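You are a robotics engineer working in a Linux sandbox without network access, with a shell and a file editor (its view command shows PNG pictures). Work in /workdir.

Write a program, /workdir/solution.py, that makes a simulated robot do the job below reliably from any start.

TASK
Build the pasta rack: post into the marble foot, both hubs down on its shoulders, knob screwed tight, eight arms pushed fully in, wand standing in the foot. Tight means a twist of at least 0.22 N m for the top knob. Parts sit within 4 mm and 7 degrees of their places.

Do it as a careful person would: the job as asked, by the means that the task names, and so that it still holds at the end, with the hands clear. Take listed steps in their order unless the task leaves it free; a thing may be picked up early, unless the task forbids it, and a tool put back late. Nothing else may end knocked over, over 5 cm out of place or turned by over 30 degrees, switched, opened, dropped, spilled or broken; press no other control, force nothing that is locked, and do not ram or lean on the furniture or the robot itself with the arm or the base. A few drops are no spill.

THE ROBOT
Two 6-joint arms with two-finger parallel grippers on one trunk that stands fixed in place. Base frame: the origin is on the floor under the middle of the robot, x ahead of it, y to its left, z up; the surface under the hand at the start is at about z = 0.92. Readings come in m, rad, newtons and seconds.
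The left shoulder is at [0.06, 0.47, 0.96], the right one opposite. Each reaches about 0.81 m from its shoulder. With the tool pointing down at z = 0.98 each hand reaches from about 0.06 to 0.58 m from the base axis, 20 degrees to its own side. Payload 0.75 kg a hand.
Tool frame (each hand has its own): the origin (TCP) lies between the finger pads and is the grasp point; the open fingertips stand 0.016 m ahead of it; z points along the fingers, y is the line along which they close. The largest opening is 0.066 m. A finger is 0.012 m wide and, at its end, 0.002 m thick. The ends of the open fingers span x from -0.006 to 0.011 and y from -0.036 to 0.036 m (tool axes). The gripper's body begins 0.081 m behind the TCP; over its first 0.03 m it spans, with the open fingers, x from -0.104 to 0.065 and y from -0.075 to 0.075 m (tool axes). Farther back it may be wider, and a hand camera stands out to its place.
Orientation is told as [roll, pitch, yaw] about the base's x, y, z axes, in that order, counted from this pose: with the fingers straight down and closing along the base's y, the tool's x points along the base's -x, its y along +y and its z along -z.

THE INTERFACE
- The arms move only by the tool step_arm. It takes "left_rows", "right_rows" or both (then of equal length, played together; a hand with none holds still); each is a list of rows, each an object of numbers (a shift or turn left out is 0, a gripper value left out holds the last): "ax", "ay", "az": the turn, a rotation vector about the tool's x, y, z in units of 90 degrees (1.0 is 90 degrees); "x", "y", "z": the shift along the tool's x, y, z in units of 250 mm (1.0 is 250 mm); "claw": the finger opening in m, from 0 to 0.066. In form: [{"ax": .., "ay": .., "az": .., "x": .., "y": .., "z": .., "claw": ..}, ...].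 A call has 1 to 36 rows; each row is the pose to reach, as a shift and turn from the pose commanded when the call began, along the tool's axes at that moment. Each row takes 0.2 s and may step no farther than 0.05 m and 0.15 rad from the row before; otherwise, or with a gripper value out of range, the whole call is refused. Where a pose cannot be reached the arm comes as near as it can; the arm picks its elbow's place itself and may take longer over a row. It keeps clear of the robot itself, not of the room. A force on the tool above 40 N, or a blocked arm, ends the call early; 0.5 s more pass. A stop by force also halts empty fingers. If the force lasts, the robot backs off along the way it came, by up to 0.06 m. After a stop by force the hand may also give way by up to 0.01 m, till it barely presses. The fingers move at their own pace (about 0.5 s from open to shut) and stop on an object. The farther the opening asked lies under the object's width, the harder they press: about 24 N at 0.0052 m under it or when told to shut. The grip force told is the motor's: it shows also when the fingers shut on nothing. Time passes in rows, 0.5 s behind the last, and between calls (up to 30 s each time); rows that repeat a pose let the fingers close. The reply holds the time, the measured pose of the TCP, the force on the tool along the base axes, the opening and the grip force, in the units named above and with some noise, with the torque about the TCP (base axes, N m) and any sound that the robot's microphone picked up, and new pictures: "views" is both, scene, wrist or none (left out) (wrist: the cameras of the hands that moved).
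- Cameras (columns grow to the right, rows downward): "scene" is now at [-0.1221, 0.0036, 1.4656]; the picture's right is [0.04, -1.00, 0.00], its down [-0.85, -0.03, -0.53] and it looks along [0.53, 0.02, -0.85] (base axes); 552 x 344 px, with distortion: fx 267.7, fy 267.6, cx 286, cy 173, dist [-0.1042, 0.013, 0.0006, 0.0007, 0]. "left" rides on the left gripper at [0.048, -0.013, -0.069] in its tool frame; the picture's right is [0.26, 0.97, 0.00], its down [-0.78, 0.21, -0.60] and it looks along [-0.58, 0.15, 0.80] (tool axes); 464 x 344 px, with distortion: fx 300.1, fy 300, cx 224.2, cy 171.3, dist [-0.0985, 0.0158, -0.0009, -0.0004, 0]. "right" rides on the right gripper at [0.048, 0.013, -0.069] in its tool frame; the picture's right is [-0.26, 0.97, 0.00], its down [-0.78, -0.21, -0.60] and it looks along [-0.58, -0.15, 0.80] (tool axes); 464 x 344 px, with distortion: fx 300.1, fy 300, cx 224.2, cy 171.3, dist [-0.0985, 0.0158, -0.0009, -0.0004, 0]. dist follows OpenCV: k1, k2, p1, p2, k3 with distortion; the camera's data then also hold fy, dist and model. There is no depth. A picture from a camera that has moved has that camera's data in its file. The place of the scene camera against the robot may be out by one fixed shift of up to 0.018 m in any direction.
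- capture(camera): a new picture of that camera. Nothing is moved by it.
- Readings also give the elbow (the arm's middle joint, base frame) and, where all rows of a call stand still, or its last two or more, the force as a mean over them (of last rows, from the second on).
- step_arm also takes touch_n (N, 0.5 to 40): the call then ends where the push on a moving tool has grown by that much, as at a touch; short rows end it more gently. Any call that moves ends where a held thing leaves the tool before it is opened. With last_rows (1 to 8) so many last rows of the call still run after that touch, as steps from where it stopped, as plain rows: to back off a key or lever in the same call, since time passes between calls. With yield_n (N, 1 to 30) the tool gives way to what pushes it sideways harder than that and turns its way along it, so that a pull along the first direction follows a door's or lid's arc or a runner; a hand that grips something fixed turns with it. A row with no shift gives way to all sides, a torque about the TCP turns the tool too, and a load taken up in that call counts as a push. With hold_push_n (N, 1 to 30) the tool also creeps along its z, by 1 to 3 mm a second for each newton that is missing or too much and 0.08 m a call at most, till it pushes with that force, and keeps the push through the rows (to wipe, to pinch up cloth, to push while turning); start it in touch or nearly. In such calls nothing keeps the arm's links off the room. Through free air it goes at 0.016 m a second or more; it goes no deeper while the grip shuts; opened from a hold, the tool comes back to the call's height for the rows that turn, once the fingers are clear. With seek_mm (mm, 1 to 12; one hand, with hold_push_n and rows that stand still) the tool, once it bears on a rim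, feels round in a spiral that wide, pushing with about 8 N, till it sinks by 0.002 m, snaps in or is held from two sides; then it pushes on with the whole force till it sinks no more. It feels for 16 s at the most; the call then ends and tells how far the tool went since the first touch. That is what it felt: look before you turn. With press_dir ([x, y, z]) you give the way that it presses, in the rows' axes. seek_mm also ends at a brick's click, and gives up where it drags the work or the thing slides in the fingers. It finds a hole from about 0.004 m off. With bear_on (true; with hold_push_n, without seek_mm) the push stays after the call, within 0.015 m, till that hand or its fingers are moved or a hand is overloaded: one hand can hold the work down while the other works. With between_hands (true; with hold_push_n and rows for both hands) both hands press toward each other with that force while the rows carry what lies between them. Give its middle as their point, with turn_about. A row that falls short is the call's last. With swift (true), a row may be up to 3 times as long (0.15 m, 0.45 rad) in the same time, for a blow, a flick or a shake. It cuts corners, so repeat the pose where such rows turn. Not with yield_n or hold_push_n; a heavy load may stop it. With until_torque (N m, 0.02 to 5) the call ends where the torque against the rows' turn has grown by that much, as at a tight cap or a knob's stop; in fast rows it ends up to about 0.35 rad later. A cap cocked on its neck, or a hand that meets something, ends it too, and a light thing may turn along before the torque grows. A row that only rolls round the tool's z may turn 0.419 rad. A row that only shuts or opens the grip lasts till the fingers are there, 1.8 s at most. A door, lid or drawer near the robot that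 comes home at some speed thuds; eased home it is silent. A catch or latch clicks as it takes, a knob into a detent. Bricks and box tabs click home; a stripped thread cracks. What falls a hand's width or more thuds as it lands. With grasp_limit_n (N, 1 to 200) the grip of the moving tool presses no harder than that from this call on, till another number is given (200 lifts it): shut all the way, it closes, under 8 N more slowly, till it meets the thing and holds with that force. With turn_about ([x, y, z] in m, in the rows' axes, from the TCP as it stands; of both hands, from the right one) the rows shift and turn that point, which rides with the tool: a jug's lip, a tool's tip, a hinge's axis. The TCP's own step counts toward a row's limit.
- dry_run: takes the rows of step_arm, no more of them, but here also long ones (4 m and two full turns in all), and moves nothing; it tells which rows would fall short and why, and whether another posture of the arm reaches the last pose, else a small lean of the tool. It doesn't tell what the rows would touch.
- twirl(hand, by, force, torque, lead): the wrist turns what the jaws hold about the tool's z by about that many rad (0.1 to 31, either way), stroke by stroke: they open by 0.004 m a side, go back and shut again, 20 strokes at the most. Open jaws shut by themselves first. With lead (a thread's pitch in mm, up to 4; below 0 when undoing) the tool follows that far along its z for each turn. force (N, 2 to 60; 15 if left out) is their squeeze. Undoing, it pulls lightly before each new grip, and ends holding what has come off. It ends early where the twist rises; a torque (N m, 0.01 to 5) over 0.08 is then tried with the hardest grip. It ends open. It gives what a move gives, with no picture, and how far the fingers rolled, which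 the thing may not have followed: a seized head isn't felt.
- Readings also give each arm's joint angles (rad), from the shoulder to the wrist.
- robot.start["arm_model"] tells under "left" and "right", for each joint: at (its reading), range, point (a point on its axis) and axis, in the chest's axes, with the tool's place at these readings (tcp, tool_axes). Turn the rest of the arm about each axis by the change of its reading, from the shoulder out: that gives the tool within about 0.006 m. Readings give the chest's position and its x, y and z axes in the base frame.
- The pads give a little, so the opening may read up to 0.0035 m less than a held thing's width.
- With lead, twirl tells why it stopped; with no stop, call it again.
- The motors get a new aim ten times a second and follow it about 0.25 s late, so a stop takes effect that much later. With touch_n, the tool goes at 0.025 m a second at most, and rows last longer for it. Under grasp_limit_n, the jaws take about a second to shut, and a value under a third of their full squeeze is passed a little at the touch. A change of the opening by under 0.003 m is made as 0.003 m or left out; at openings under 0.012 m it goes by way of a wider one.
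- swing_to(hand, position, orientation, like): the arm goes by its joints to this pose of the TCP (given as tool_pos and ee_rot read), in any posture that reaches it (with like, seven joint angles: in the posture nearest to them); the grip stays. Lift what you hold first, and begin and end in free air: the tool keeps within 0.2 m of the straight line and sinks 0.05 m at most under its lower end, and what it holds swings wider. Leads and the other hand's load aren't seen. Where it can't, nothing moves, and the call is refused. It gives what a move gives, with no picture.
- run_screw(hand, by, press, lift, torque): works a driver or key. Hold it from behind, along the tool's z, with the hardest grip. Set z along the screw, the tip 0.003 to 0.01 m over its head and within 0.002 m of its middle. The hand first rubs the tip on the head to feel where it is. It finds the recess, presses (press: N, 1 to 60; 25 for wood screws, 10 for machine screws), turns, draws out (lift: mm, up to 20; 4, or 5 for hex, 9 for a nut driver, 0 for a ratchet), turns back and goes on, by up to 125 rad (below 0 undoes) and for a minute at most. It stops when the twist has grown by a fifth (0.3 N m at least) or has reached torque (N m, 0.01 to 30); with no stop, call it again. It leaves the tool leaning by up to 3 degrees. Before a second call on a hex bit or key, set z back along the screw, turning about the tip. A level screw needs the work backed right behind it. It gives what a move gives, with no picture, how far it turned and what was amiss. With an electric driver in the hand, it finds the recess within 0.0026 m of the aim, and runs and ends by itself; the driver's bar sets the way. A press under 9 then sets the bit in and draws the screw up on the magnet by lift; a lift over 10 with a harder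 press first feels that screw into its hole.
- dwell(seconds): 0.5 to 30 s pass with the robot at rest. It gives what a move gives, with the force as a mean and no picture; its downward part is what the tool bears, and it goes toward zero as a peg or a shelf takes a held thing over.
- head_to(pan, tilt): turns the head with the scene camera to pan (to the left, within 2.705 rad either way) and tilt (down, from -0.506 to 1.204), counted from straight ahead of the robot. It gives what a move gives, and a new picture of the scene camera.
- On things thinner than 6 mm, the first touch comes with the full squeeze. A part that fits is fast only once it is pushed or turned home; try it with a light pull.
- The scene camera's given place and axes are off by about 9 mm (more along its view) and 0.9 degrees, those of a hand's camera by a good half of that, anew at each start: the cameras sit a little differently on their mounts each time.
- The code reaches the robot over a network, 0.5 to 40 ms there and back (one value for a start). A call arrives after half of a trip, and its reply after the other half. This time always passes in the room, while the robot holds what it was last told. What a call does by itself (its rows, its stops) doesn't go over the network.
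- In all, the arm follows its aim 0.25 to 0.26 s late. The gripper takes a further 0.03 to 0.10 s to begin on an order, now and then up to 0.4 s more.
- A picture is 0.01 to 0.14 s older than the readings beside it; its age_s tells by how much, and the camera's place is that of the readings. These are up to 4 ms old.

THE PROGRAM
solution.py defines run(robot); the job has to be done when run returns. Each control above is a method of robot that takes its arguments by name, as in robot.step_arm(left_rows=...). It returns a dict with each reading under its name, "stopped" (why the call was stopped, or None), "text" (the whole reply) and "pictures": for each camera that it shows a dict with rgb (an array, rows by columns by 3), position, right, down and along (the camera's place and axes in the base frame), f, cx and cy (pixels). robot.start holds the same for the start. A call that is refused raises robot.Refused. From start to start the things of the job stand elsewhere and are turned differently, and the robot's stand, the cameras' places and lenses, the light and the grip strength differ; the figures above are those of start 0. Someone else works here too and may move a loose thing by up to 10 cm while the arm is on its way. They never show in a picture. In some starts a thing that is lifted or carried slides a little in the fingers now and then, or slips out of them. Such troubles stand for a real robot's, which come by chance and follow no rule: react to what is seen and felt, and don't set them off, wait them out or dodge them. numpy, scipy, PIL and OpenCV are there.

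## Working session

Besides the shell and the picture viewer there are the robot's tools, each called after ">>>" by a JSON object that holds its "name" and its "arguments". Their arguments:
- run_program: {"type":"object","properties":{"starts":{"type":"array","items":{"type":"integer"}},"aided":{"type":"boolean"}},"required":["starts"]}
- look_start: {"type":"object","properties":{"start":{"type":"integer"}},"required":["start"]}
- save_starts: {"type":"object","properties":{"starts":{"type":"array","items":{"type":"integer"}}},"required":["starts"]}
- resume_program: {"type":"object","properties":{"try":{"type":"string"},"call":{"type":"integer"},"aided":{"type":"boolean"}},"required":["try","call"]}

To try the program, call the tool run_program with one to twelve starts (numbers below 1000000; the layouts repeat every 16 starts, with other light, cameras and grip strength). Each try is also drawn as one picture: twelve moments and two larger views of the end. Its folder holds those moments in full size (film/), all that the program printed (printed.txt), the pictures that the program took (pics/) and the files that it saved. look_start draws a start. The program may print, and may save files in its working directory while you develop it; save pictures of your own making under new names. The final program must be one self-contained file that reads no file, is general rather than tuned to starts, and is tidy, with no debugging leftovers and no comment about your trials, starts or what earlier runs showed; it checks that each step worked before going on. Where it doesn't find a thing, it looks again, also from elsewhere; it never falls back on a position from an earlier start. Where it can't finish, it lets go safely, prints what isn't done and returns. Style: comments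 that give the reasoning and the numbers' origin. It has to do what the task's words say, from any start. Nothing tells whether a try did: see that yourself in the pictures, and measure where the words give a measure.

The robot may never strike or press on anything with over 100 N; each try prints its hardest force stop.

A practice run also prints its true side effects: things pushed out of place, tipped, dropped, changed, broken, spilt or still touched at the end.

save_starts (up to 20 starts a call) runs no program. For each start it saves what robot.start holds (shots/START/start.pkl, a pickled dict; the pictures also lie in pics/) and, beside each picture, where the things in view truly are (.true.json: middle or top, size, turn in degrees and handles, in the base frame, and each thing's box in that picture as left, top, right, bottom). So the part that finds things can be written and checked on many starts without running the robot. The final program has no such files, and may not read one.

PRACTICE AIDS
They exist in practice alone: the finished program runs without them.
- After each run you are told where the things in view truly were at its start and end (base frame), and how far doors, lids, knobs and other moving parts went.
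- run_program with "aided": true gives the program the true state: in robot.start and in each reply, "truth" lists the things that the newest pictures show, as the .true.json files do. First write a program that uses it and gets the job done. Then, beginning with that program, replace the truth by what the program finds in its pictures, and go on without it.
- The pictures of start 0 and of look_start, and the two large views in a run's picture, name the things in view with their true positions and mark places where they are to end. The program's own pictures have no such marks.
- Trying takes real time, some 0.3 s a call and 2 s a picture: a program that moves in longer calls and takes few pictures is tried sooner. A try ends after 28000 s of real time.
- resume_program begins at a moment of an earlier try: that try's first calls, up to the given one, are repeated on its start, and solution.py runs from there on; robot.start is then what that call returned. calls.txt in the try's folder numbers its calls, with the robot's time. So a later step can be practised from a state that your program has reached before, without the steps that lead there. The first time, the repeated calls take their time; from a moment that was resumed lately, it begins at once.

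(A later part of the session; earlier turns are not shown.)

```bash
cd /workdir && cp solution.py tmp/solution_030.py && cat src/l_job.py
```

```text
# ---------------------------------------------------------------------------------------------
# The job. What is to do next is read off the parts' state, so a setback only undoes its own step.
# ---------------------------------------------------------------------------------------------

class Job:
    TRIES = 12      # for each step

    def __init__(self, robot):
        self.hands = Hands(robot)
        self.kit, self.eyes, self.motion, self.arms = self.hands.kit, self.hands.eyes, self.hands.motion, self.hands.arms
        self.calibrated, self.failures, self.straightened = set(), Counter(), Counter()
        # A ValueError comes of numbers that make no sense, such as a pose out of reach.
        self.troubles = (Stuck, robot.Refused, ValueError)

    def todo(self):
        """The parts that aren't home yet, each with its seat, in the task's order."""
        kit = self.kit
        # The rods lie on the right, and a hand has to get at them from above: so the ones nearest
        # to the rack are taken first, and the holes on that side are filled last. A rod that has
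        # fallen may lie across others and goes before them, unless it gives trouble.
        holes = [hole for hole in kit.holes if not any(rod.seat is hole for rod in kit.rods)]
        if kit.dark.seat:
            holes.sort(key=lambda hole: -(hole.parent.pose() @ hole.local)[:3, 2] @ (0.7, 0.7, 0))
        rods = sorted((rod for rod in kit.rods if not rod.home),
                      key=lambda rod: (not rod.seat, rod.parent not in self.arms, self.failures[rod] // 3, rod.parent is kit.rest))
        pairs = [(part, kit.seats[part]) for part in (kit.post, kit.pale, kit.dark, kit.knob)]
        pairs += [(rod, rod.seat or holes.pop(0)) for rod in rods] + [(kit.wand, kit.seats[kit.wand])]
        return [(part, seat) for part, seat in pairs if not part.home]

    def build(self):
        setbacks = Counter()
        while max(setbacks.values(), default=0) < self.TRIES:
            step, part = len(self.todo()), None
            self.hands.whim = min(0.15 * setbacks[step], 0.5)
            try:
                self.loosen_up()
                if setbacks[step] == self.TRIES // 2:
                    self.unload()       # a new grip changes every posture that follows
                self.get_ready()
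                if not step:
                    return self.inspect()
                part, seat = self.todo()[0]
                self.fit(part, seat)
            except self.troubles as trouble:
                print(f'Setback: {trouble}.')
                setbacks[step] += 1
                self.failures[part] += 1
                if isinstance(trouble, Lost):
                    self.doubt(trouble.thing)

    # ----- getting ready, from any state that a setback may have left -----

    def loosen_up(self):
        """Notice what has slipped out, and take the fingers off what they aren't to hold."""
        hands = self.hands
        hands.kept_free = []
        for arm in self.arms:
            for part in hands.held(arm):
                if not hands.holds(arm):
                    part.drop()
            if not hands.held(arm):
                self.motion.fingers(arm, max(arm.claw, arm.opening))
                hands.back_off(arm, 0.012)

    def unload(self):
        for part in self.kit.parts:
            if part.parent in self.arms:
                self.hands.put_down(part)

    def get_ready(self):
        hands = self.hands
        if not self.eyes.head.known:
            # Pan 0 and tilt 0.72 show all of the table that the arms reach.
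            self.motion.take(hands.robot.head_to(pan=0.0, tilt=0.72))
            self.eyes.place_head(self.motion.reply['pictures']['scene'])
        for arm in self.arms:
            if arm not in self.calibrated:
                self.search([self.kit.foot])
                self.calibrate(arm)
        # The loose parts are up to 38 mm high; none is left when the wand is to be watched from low down.
        hands.headroom = 0.042 if len(self.todo()) > 1 else 0.0
        for part in self.kit.parts:
            if part.sought and part.parent in self.arms:
                part.sought = False
                hands.examine(part)
        self.search(self.kit.parts)

    def doubt(self, thing):
        """A thing wasn't seen. One that belongs to the rack has only shifted; another is searched for."""
        if thing.seat or (thing is self.kit.foot and self.kit.post.seat):
            for member in thing.joined():
                member.loosen(3)
        else:
            thing.sought = True

    def search(self, needed):
        """Find those of these parts that are missing, first with the head's camera, then with the hands'."""
        if not any(part.missing for part in needed):
            return
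        self.go_home()
        strays = [part for part in needed if part.sought and part.known and part.grips]
        view = self.eyes.capture(self.eyes.head)
        self.scan(view, [part for part in self.kit.parts if part not in strays])
        # From that far it can't be told how a stray part lies, only where the hands should look first.
        take_back = self.eyes.remember()
        hints = [part.centre() for part in strays if find(self.eyes, view, part, stray=True)]
        take_back()
        views = self.hand_views(hints + [part.centre() for part in strays] + hints)
        while any(part.missing for part in needed) and (view := next(views, None)):
            self.scan(view, [part for part in self.kit.parts if part not in strays])
            take_back = self.eyes.remember()
            found = next((part for part in strays if part.sought and find(self.eyes, view, part, stray=True)), None)
            if found and not self.hands.survey(view.eye, found):
                take_back()
        # One that was missed in its seat, but lies nowhere else, is looked for there again.
        for part in strays:
            part.sought &= not part.seat
        if any(part.missing for part in needed):
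            raise Stuck('not found: ' + ', '.join(part.name for part in needed if part.missing))

    def scan(self, view, parts):
        """Search one view for those of these parts that are sought."""
        for part in parts:
            if part.sought and find(self.eyes, view, part):
                for rod in self.kit.rods[::-1]:
                    if rod.parent is part:
                        self.eyes.measure(view, rod)

    def hand_views(self, first):
        """Views from above of these points, and then of all the table."""
        hands = self.hands
        grid = [(x, way * y, TABLE) for x, y in ((0.35, 0.1), (0.5, 0.1), (0.35, 0.35), (0.52, 0.35), (0.35, 0.55)) for way in (-1, 1)]
        for point in np.array(first + grid):
            arm = self.arm_at(point)
            postures = self.high_viewpoints(arm, point)
            if len(postures):
                steepness = -(arm.pose(postures) @ arm.lens())[:, 2, 2]
                hands.go_to_look(arm, postures[(steepness + 0.1 * hands.random.normal(size=len(postures))).argmax()])
                yield self.eyes.capture(arm)

    def arm_at(self, point):
        return self.arms[int(point[1] < 0)]

    def high_viewpoints(self, arm, point):
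        """An arm that isn't calibrated yet may be 30 mm off, so these keep well clear."""
        postures = self.hands.viewpoints(arm, point, (0.26, 0.32), 200)
        return postures[self.hands.space(arm, WIDE_OPEN).gaps(postures) > 0.035] if len(postures) else postures

    def calibrate(self, arm):
        """Learn an arm's errors by looking at the foot, and at parts on its own side, in five
        unlike postures. If the foot isn't met, a wrong fit has come before: all is taken back."""
        hands, foot = self.hands, self.kit.foot
        near = sorted((part for part in self.kit.parts if not part.missing and part.stuff),
                      key=lambda part: norm(part.centre() - arm.shoulder[:3, 3]))
        take_back, past = self.eyes.remember(), [arm.q]
        for target in (foot, foot, near[min(2, len(near) - 1)], foot, near[0]):
            postures = self.high_viewpoints(arm, target.centre())
            if not len(postures):
                continue
            unlike = np.argsort(np.min([abs(postures - q) @ SWEEP for q in past], 0))
            hands.go(arm, postures[unlike[int(0.7 * len(unlike)) * (len(past) > 1)]], WIDE_OPEN)
            past.append(arm.q)
            if not self.eyes.look(arm, [target], 0) and target is foot:
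                take_back()
                raise Lost(foot)
        hands.go(arm, HOME, shoo=False)
        self.calibrated.add(arm)

    # ----- the steps -----

    def fit(self, part, seat):
        if part.seat is None:
            fitting = Fitting(self.hands, part, seat, self.hands.fetch(part, seat))
            fitting.stage()
            fitting.insert(seat.gates)
        if not self.sits(part):
            self.push_again(part)
            if not self.sits(part):
                raise Stuck(f'the {part.name} stands proud of its seat')
        if part is self.kit.knob:
            self.tighten()
        part.home = True

    def tighten(self):
        kit = self.kit
        twist = Screwing(self.hands).tighten()
        # The twist turns post and hubs as far as their square holes let them, and maybe the foot.
        for turned in (kit.foot, kit.post, kit.pale, kit.dark):
            turned.loosen(3)
        kit.knob.lodge(kit.knob.seat, -THREAD * MM, 2 * MM)
        if not self.sits(kit.knob, -THREAD * MM):
            raise Stuck('the knob is firm, but not down on the hub')
        print(f'The knob held against {twist:.2f} N m.')

    def push_again(self, part):
        """Grip a part that stands proud of its seat, and push it on."""
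        seat, choice = part.seat, max(self.hands.picks(part, level=False), key=lambda choice: choice.score, default=None)
        if not choice:
            raise Stuck(f'neither hand can get at the {part.name}')
        self.hands.take(part, choice)
        fitting = Fitting(self.hands, part, seat, choice._replace(tool=seat.parent.pose() @ seat.local @ inverse(part.local())))
        fitting.insert([gate for gate in seat.gates if gate < fitting.height() + 3 * MM])

    def sits(self, part, height=0.0):
        """Look whether a part is down to this height in its seat, well within the task's 4 mm and 7
        degrees. A look may take something behind the part for its end, so it takes two to say no."""
        hands, seat, near = self.hands, part.seat, self.arm_at(part.centre())
        low, half = min(part.offset()[2], height), seat.gates[0] / 2
        noes = []
        for eye, where, doubt in ((near, low, 2 * MM), (near, low + 2 * MM, 3 * MM), (hands.other(near), half, half)):
            part.lodge(seat, where, doubt)
            shown = part in hands.watch(eye, part, seat.parent, part.centre(), 0.7 * MM, anew=where > low)
            if shown and hands.belief.cov[part.slot, part.slot][2, 2] < (1.5 * MM) ** 2:
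                if part.offset()[2] < height + 2.5 * MM and norm(part.offset()[3:5]) < 6 * DEG:
                    return True
                noes.append(part.offset()[2])
                if len(noes) == 2:
                    return False
        part.lodge(seat, max(noes, default=low), 2 * MM)
        if not noes:
            part.sought = True
            raise Stuck(f'the {part.name} does not show in its seat')
        return False

    def inspect(self):
        """Each push has jolted the rods that were in before, so see that all are still in place.

        A rod has 3.3 degrees of play in its hole. It hangs down by that, which puts its middle
        3.4 mm low; to stay within the task's 4 mm, it must not point sideways as well."""
        touched = True
        while touched:
            touched = False
            for rod in sorted(self.kit.rods, key=lambda rod: heading(rod.pose()[:3, 2])):
                if not self.sits(rod):
                    raise Stuck(f'the {rod.name} has come out a little')
                rod.home = True
                if abs(rod.offset()[1]) > 1.5 * MM and self.straightened[rod] < 3:
                    self.straightened[rod] += 1
                    touched |= self.straighten(rod)

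    def straighten(self, rod):
        """Pinch a seated rod lightly and swing it straight; gives whether a hand gets there. It is
        kept within its play all along, so that the rack isn't rocked and the other rods stay as they are."""
        hands, placed, choices = self.hands, rod.pose(), []
        lift = 2.5 * MM * UP        # it hangs at the lower end of its play
        for arm in self.arms:
            space = hands.space(arm, PINCHES.opening, (), touched=[rod], alone=True)
            tools = shifted(placed @ spins(24)[:, None] @ PINCHES.poses, lift)
            choices += hands.choices(arm, PINCHES, tools, lambda T: [(T @ BACK, space), (T, space)]).values()
        choice = max(choices, key=lambda choice: choice.score, default=None)
        if not choice:
            return False
        hands.approach(rod, choice)
        choice = hands.close_in(rod, choice._replace(placed=placed))
        try:
            self.motion.fingers(choice.arm, 6.5 * MM, 4)        # 3.5 mm under its width, for half the full squeeze
            pinched = hands.between_pads(rod, choice._replace(placed=shifted(choice.placed, lift)))
            straight = twisted(rod.parent.pose() @ rod.seat.local, rod.offset() * [1, 0, 0, 0, 1, 0])
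            self.motion.settle(choice.arm, shifted(straight, lift) @ inverse(pinched), 1.2 * MM, tries=3)
        finally:
            hands.let_go(choice.arm)
        return True

    def go_home(self):
        for arm in self.arms:
            self.hands.go(arm, HOME, None if self.hands.held(arm) else WIDE_OPEN)

    def finish(self):
        """Put down what is still held, get the hands clear, and tell what isn't done."""
        for step in (self.loosen_up, self.unload, self.go_home):
            try:
                step()
            except self.troubles as trouble:
                print(f'Setback: {trouble}.')
        for part, _ in self.todo():
            print(f'Not done: the {part.name}.')


def run(robot):
    job = Job(robot)
    job.build()
    job.finish()
```

```bash
cd /workdir && cat src/j_fitting.py; cat tmp/fin2.py; cat tmp/dev.py | head -150
```

```text
# ---------------------------------------------------------------------------------------------
# Putting a held part in its seat.
# ---------------------------------------------------------------------------------------------

class Fitting:
    def __init__(self, hands, part, seat, choice):
        self.hands, self.motion, self.part, self.seat, self.choice = hands, hands.motion, part, seat, choice
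        self.arm, self.eye = choice.arm, hands.other(choice.arm)
        # Which way round it goes in.
        self.like = part.alike[norm(twist_between(self.base() @ part.alike, choice.tool @ part.local())[:, 3:]).argmin()]

    def base(self):
        return self.seat.parent.pose() @ self.seat.local

    def tool(self, height):
        """The tool's pose with the part this far out of its seat."""
        return self.base() @ pose(height * UP) @ self.like @ inverse(self.part.local())

    def error(self):
        """The part's pose against its seat, as a twist about the end that goes in first."""
        mouth = pose(self.seat.mouth)
        return twist_between(self.base() @ mouth, self.part.pose() @ inverse(self.like) @ mouth)

    def height(self):
        return self.error()[2]

    def tip(self):
        return carry(self.part.local() @ inverse(self.like), self.seat.mouth)

    def insert(self, gates):
        """Take the part through these of its seat's gates, push it home and let go."""
        try:
            for gate in gates:
                self.enter(gate)
            if not gates:
                self.watch(0.65 * MM)
            self.push_home()
        except Stuck:
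            # Half way into its last hole it stays put; and if it has slipped out of the fingers, it may
            # well have dropped in. The next look will tell how it sits. Else it is drawn out again.
            if self.hands.holds(self.arm) and self.height_in_picture() > self.seat.gates[-1] / 2:
                self.motion.glide(self.arm, self.tool(self.seat.gates[0] + 0.02), 0.005, learn=0)
                raise
        self.part.lodge(self.seat, 0, 2 * MM)
        self.hands.kept_free = []
        self.hands.let_go(self.arm)

    def stage(self):
        """Bring the part before its seat, and keep the rest of its way free of the other arm."""
        hands, arm, part = self.hands, self.arm, self.part
        passing = np.array([self.choice.q] + [hands.posture(arm, self.choice.tool @ T, self.choice.q) for T in (np.eye(4), BACK)])
        hands.make_room(arm, passing)
        hands.go(arm, self.choice.q)
        hands.check_held(arm, part)
        hands.glance()
        hands.kept_free = [arm_boxes(arm, q, arm.opening) for q in passing] + [boxes_of(part.shape, self.base())]
        part.loosen(3)      # it may have slid in the fingers on the way
        self.watch(0.9 * MM)

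    def watch(self, enough):
        things, point = (self.part, self.seat.parent), carry(self.base(), self.seat.mouth + self.height() * UP)
        seen = self.hands.watch(self.eye, *things, point, enough)
        self.hands.check_held(self.arm, self.part)
        for thing in things:
            if thing not in seen:
                raise Lost(thing)
        if norm(twist_between(self.choice.tool, self.tool(0))[3:]) > 7 * DEG:
            raise Stuck(f'the {self.part.name} has turned in the fingers')

    def enter(self, gate):
        """Get the part well past the rim of a hole. Where it catches, back off and look anew."""
        inside = max(gate - 8 * MM, 0)
        for _ in range(4):
            if self.height() < gate + 5 * MM or self.creep(gate + 5 * MM, 0.01):
                if norm(self.error()[:2]) > 1.2 * MM:
                    self.line_up(gate + 4 * MM)
                self.watch(0.65 * MM)
                self.line_up(gate + 3 * MM)
                if self.creep(inside, 2.5 * MM) and self.height_in_picture() < gate - 4 * MM:
                    return
            self.line_up(self.height() + 8 * MM)
            self.part.loosen(1)
            self.seat.parent.loosen(1)
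        raise Stuck(f'the {self.part.name} does not go in')

    def line_up(self, height):
        for count in range(8):
            error = self.error()
            if norm(error[:2]) < (0.4 + 0.03 * count) * MM and norm(error[3:]) < 0.8 * DEG and abs(error[2] - height) < 1.5 * MM:
                return
            self.motion.glide(self.arm, self.tool(height), hold=1)

    def creep(self, goal, step):
        """Go down to a height in steps, mending the line on the way. Gives whether it got there."""
        height = self.height()
        while height > goal:
            height = max(height - step, goal)
            for _ in range(3):
                self.motion.glide(self.arm, self.tool(height), 0.004, hold=1, learn=0.3)
                if norm(self.error()[:2]) < 0.9 * MM:
                    break
            # In free air the soft arm trails its aim by under 3 mm.
            if self.height() > height + 4.5 * MM:
                return False
        return True

    def height_in_picture(self):
        """The post leans by 2.5 degrees at a touch, which the arm cannot feel, and stands up again
        when let go. So a picture has to tell how far in the part is; it is then forgotten."""
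        eyes, things = self.hands.eyes, [self.seat.parent, self.part]
        take_back = eyes.remember()
        self.hands.kit.post.loosen(2 * (self.hands.kit.post.seat is not None))
        self.part.loosen(0.5)
        eyes.look(self.eye, things)
        height = self.height()
        take_back()
        return height

    def push_home(self):
        """The arm is a spring of 0.75 N/mm, so aiming past the seat pushes with up to 9 N. At a
        rod, the post's lean takes up 9 mm of that, and the foot would tip at 5 N."""
        self.creep(0, 5 * MM if self.height() < 0.02 else 0.01)
        height = np.inf
        for past in (4, 8, 12):
            self.motion.glide(self.arm, self.tool(-past * MM), 0.003, hold=1, learn=0)
            height, before = self.height_in_picture(), height
            if height < 1.5 * MM or height > before - 0.5 * MM:
                break
        # Ease off, but not quite: the arm may overshoot by 2 mm and would draw the part out again.
        self.motion.glide(self.arm, self.tool(max(height, 0) - 2.5 * MM), 0.003, learn=0)
        if height > 4 * MM:
            raise Stuck(f'the {self.part.name} jams on its way in')
"""Final rod offsets, merging the truth of the last looks (a rod may be hidden in the very last one)."""
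import json,sys,glob,re,numpy as np
for f in sorted(glob.glob(f'/workdir/runs/{sys.argv[1]}_start*/truth.jsonl'),key=lambda f:int(re.search(r'start(\d+)',f)[1])):
    rods=[]
    for l in open(f).read().splitlines()[:-15:-1]:
        n,ts=json.loads(l); hubs=[t for t in ts if 'hub' in t[0]]
        for t in ts:
            if t[0]=='rack arm' and len(hubs)==2 and all(np.linalg.norm(np.array(t[1])-r[0])>0.03 for r in rods):
                h=min(hubs,key=lambda h:abs(h[1][2]-t[1][2])); d=(np.array(t[1])-h[1])*1e3
                rods.append((np.array(t[1]),np.hypot(*d[:2]),(t[2]-h[2]+45)%90-45,d[2]))
    a=np.array([r[1:] for r in rods]); tr=open(f.replace('truth.jsonl','trace.txt')).read()
    last=re.findall(r'sits rod \d -> True \[(.*)\]',tr)[-8:]; b=np.array([[float(x) for x in s.split()] for s in last])
    print(re.search(r'start(\d+)',f)[1],len(rods),'rods r',a[:,0].min().round(1),a[:,0].max().round(1),'yaw max',abs(a[:,1]).max(),'drop',a[:,2].min().round(),'| seen side max',abs(b[:,1]).max(),'out max',b[:,2].max(),'| straightened',tr.count(' straighten rod'))
DEBUG=None
import pickle, json, time, os, sys
np.set_printoptions(suppress=True, linewidth=190, precision=2)
CAL0 = {'left': ([0.5,-0.26,-0.02,-1.85,-3.1,-5.98], [-10.6,-2.65,0.1,0.53,0.31,0], [-1.9,0.4,-4.1,0.25,-0.7,-0.27]),
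        'right': ([-1.57,0.02,0.21,4.73,-0.16,3.17], [0.6,-3.0,-1.1,0.32,-0.09,0], [0.8,0.5,0.4,0,0,0.09])}
U6 = np.array([MM]*3+[DEG]*3)
def known_cal(arm):
    o,b,m = CAL0[arm.name]; B = arm.belief
    B.fade(arm.offsets,0,np.eye(6)*(0.1*DEG)**2); B.fade(arm.base,0,np.diag(spread(0.5,0.05)**2)); B.fade(arm.mount,0,np.diag(spread(0.3,0.05)**2))
    B.mean[arm.offsets]=np.array(o)*DEG; B.mean[arm.base]=np.array(b)*U6; B.mean[arm.mount]=np.array(m)*U6
def true_pose(t):
    c=np.array(t['centre']); y=t['yaw']*DEG; n=t['name']
    if n=='rack post': return pose([c[0],c[1],0.933])@turn('z',y)@turn('y',np.pi/2)@pose((0,0,-0.164))
    if n=='rack arm': return pose([c[0],c[1],0.9405])@turn('z',y)@turn('y',np.pi/2)
    if n=='red wand': return pose([c[0],c[1],0.9405])@turn('z',y+np.pi/2)@turn('y',np.pi/2)
    if n=='notched rest': return pose([c[0],c[1],0.92])@turn('z',y+np.pi/2)
    if 'hub' in n: return pose([c[0],c[1],0.935])@turn('z',y)
    return pose([c[0],c[1],0.92])@turn('z',y)
class Spy:
    """Counts calls and logs replies."""
    def __init__(s,robot,n=0): s.r=robot; s.start=robot.start; s.Refused=robot.Refused; s.n=n; s.pics=0; s.truth=[]; s.clock=robot.start['clock']
    def __getattr__(s,k):
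        if k in('r','log','n'): raise AttributeError(k)
        f=getattr(s.r,k)
        def g(**kw):
            r=f(**kw); s.n+=1; s.pics+=k=='capture'; s.clock=r.get('clock',s.clock)
            if r.get('truth'):
                s.truth=r['truth']['things'] if isinstance(r['truth'],dict) else r['truth']
                if k in('capture','head_to'):
                    with open('truth.jsonl','a') as f_: f_.write(json.dumps([s.n,[[t.get(k_) for k_ in('name','centre','yaw','tilt')] for t in s.truth]])+'\n')
            for k_ in r:
                if k_.startswith(('left hand','right hand')): log(s,f'SHORT {k_}: {r[k_]} | '+str([r[h+'_joint angles'] for h in('left','right')]))
            if r.get('stopped') or 'ound' in r['text'] and 'round' not in r['text']: log(s,'REPLY '+r['text'][:300].replace('\n',' | '))
            return r
        return g
def draw(E,view,things,sc=2,crop=None):
    im=cv2.resize(view.raw[...,::-1],None,fx=sc,fy=sc,interpolation=cv2.INTER_CUBIC)
    view.pose, view.solids = E.viewpoint(view.eye)[0], E.solids(view.eye)
    for th in things:
        if th.missing: continue
        _,uv,n,_=view.marks(th.shape,inverse(view.pose)@th.pose(),view.screens(th),th is not getattr(view.eye,'fingers',None))
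        if not len(uv): continue
        off,g,_=view.edges(uv,n,2)
        for p,a,o,s in zip(uv,n,off,g):
            t=np.array([-a[1],a[0]]); A,B=[np.round((((p+e*t*1.0)+.5)*sc-.5)*16).astype(int) for e in(-1,1)]
            cv2.line(im,tuple(map(int,A)),tuple(map(int,B)),(0,255,0) if abs(o)<.7 and s>4 else (255,0,255),1,cv2.LINE_AA,4)
    return im
def tile(ims,out,cols):
    h=max(i.shape[0] for i in ims); w=max(i.shape[1] for i in ims); ims=[np.pad(i,((0,h-i.shape[0]),(0,w-i.shape[1]),(0,0))) for i in ims]
    ims+=[ims[0]*0]*(-len(ims)%cols); cv2.imwrite(out,np.vstack([np.hstack(ims[i:i+cols]) for i in range(0,len(ims),cols)]))
def shapes():
    return {'marble foot':foot_shape(),'rack post':post_shape(),'pale hub':hub_shape(21),'dark hub':hub_shape(14.2),'rack arm':rod_shape(),'red wand':wand_shape(),'top knob':knob_shape(),'notched rest':rest_shape()}
def truth_things(start=0):
    return json.load(open(f'/workdir/shots/{start}/pics/000_scene.true.json'))['things']
TRUE={'foot':'marble foot','post':'rack post','knob':'top knob','wand':'red wand','pale hub':'pale hub','dark hub':'dark hub','rest':'notched rest'}
def true_of(part,things):
    c=[true_pose(t) for t in things if t['name']==TRUE.get(part.name,'rack arm')]
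    if not c: return None
    return min(c,key=lambda T:norm(carry(T,part.middle)-part.centre())) if part.known else c[0]
def world(H, things, knocks=1):
    K=H.kit
    for p in K.parts:
        if p.parent is None: p.lay(true_of(p,things),knocks)
    return K
def save_state(J,tag):
    H=J.hands; objs=H.arms+H.things; ix=lambda p: None if p is None else objs.index(p); seats=[None]+list(H.kit.seats.values())+H.kit.holes
    st=dict(mean=H.belief.mean,cov=H.belief.cov,n=H.robot.n,things=[(t.name,ix(t.parent),t.anchor,t.play,[s is t.seat for s in seats].index(True),t.home,t.sought) for t in H.things],head=(H.eyes.head.anchor,H.eyes.head.play),
      arms=[{k:getattr(a,k) for k in('aim','claw','opening','held_width')} for a in H.arms],edges=[H.motion.edges[a] for a in H.arms],ways=[H.motion.ways[a] for a in H.arms],lenses=H.eyes.lenses,
      headroom=H.headroom,cal=[a in J.calibrated for a in H.arms],rng=H.random.bit_generator.state,q=[a.q for a in H.arms],width=[a.width for a in H.arms])
    pickle.dump(st,open(f'state_{tag}.pkl','wb'))
def load_state(J,path,offline=False):
    H=J.hands; st=pickle.load(open(path,'rb')); objs=H.arms+H.things; seats=[None]+list(H.kit.seats.values())+H.kit.holes
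    H.belief.mean,H.belief.cov=st['mean'],st['cov']; H.robot.n=st['n']; H.eyes.lenses=st['lenses']; H.headroom=st['headroom']; H.random.bit_generator.state=st['rng']
    for t,(n,p,a,pl,s,h,*so) in zip(H.things,st['things']):
        assert t.name==n; t.sought=so[0] if so else a is None; t.parent,t.anchor,t.play,t.seat,t.home=(None if p is None else objs[p]),a,pl,seats[s],h
    H.eyes.head.sought=False; H.eyes.head.anchor,H.eyes.head.play=st['head']; J.calibrated={a for a,c in zip(H.arms,st['cal']) if c}
    for a,d,e,w in zip(H.arms,st['arms'],st['edges'],st['ways']): a.__dict__.update(d); H.motion.edges[a]=e; H.motion.ways[a]=w
    if offline:
        for a,q,w in zip(H.arms,st['q'],st['width']): a.q,a.width=q,w; a.fingers.shape=fingers_shape(w)
def record_looks(H,sc=2):
    """Draws every look with the fitted edges."""
    E=H.eyes
    def capture(eye):
        E.view=Eyes.capture(E,eye); return E.view
    E.capture=capture
    def look(eye,wanted=(),*a,**k):
        r=Eyes.look(E,eye,wanted,*a,**k); im=draw(E,E.view,list(H.things)+([eye.fingers] if eye is not E.head else []),sc)
        cv2.putText(im,f"{H.robot.n} {eye.name} {[t.name for t in r]}/{len(wanted)}",(4,18),0,.6,(0,255,255),2); cv2.imwrite(f'look_{H.robot.n:04d}.jpg',im,[1,80]); return r
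    E.look=look
def mmdeg(t): return np.round(t/U6,1)
def short(x):
    if isinstance(x,(Thing,Arm)): return x.name
    if isinstance(x,Choice): return f'<{x.arm.name} w{x.grips.width*1e3:.0f} g{x.grip} s{x.score:.1f}>' if x.grips else '<>'
    if isinstance(x,Seat): return f'@{x.parent.name}:{heading((x.parent.pose()@x.local)[:3,2])/DEG:.0f}' if x.parent.known else '@?'
    if isinstance(x,(list,set,tuple)): return '['+' '.join(map(short,x))+']' if len(x)<9 else '[..]'
    if isinstance(x,(float,np.floating)): return f'{x*1e3:.1f}m' if abs(x)<0.13 else f'{x:.2f}'
    if isinstance(x,np.ndarray): return str(np.round(x,2)) if x.size<7 else '..'
    if isinstance(x,View): return 'view:'+x.eye.name
    return str(x) if isinstance(x,(int,bool,str,np.bool_,type(None))) else ''
LOG=[]; DEPTH=[0]; T0=time.time()
def log(R,s):
    line=f"{R.n:4d} {R.clock:5.0f}s {time.process_time():4.0f}c "+'  '*DEPTH[0]+s
    with open('trace.txt','a') as f: f.write(line+'\n')
def trace(R,cls,name,note=None,enter=True):
    f=getattr(cls,name) if cls else globals()[name]
    def g(*a,**k):
        args=' '.join(filter(None,map(short,a[1:])))
        if enter: log(R,f'{name} {args}')
        DEPTH[0]+=1
        try: r=f(*a,**k)
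        except Stuck as e:
            DEPTH[0]-=1; log(R,f'{name} !! {e}'); raise
        DEPTH[0]-=1
        if note or not enter: log(R,f'{name}{"" if enter else " "+args} -> {short(r)} {note(*a) if note else ""}')
        return r
    setattr(cls,name,g) if cls else globals().__setitem__(name,g)
def instrument(R,J,pictures=True):
    H=J.hands
    if pictures: record_looks(H,1.5)
    of=Job.fit
    def fit(s,part,seat):
        save_state(s,f'{R.n:04d}'); return of(s,part,seat)
    Job.fit=fit
    err=lambda F,*a: f'err {mmdeg(F.error())} F{np.round(F.arm.force)}'
    oi=Job.inspect
    def inspect(s):
        save_state(s,f'{R.n:04d}'); return oi(s)
    Job.inspect=inspect
    for n in('fit','calibrate','tighten','push_again','inspect','finish','straighten'): trace(R,Job,n)
    trace(R,Job,'sits',lambda s,p,*a: f'{mmdeg(p.offset())}',False)
    for n in('take','hand_over','put_down','examine'): trace(R,Hands,n)
    trace(R,Hands,'survey',lambda s,e,p: f'{np.round(p.centre(),3)} z{np.round(p.pose()[:3,2],2)}'+vs_truth(R,p))
    oc=Plan.contrast
    def contrast(s,th,T):
        r=oc(s,th,T)
        if sys._getframe(1).f_code.co_name=='shows': log(R,f'contrast {r:.2f}'+vs_truth(R,th)); cv2.imwrite(f'look_{R.n:04d}.jpg',draw(H.eyes,s.view,H.things,1.5),[1,80])
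        return r
    Plan.contrast=contrast
    ob=Hands.back_off
    def back_off(s,arm,room):
        n=R.n; g=s.space(arm).gaps(arm.q)[0]; ob(s,arm,room)
        if R.n!=n: log(R,f'backed off {arm.name} gap {g*1e3:.0f}')
    Hands.back_off=back_off
    trace(R,Hands,'grasp',lambda s,p,c: f'w{c.arm.width*1e3:.1f} f{c.arm.grip:.0f}',False)
    trace(R,Hands,'close_in',lambda s,p,c: (f'in rod: at {np.round(carry(inverse(p.pose()),c.arm.pose()[:3,3])/MM)} along {np.round(c.arm.pose()[:3,2]@p.pose()[:3,:3],1)} closing z {c.arm.pose()[2,1]:.1f} off {mmdeg(p.offset())}' if p.seat else ''),False)
    trace(R,Hands,'fetch',None,False); trace(R,Hands,'watch',lambda s,a,t,o,p,*x: f'{s.eyes.doubt(s.eyes.doubt_between(t,o,p))*1e3:.2f}',False)
    of_=find
    def find_(e,v,p,stray=False):
        fallen=stray; r=of_(e,v,p,fallen); log(R,f'find {v.eye.name} {p.name} {fallen} -> {r} '+(f'{np.round(p.centre(),3)} z{np.round(p.pose()[:3,2],2)}'+vs_truth(R,p) if r else ''))
        if fallen: cv2.imwrite(f'look_{R.n:04d}.jpg',draw(e,v,e.things,1.5),[1,80])
```

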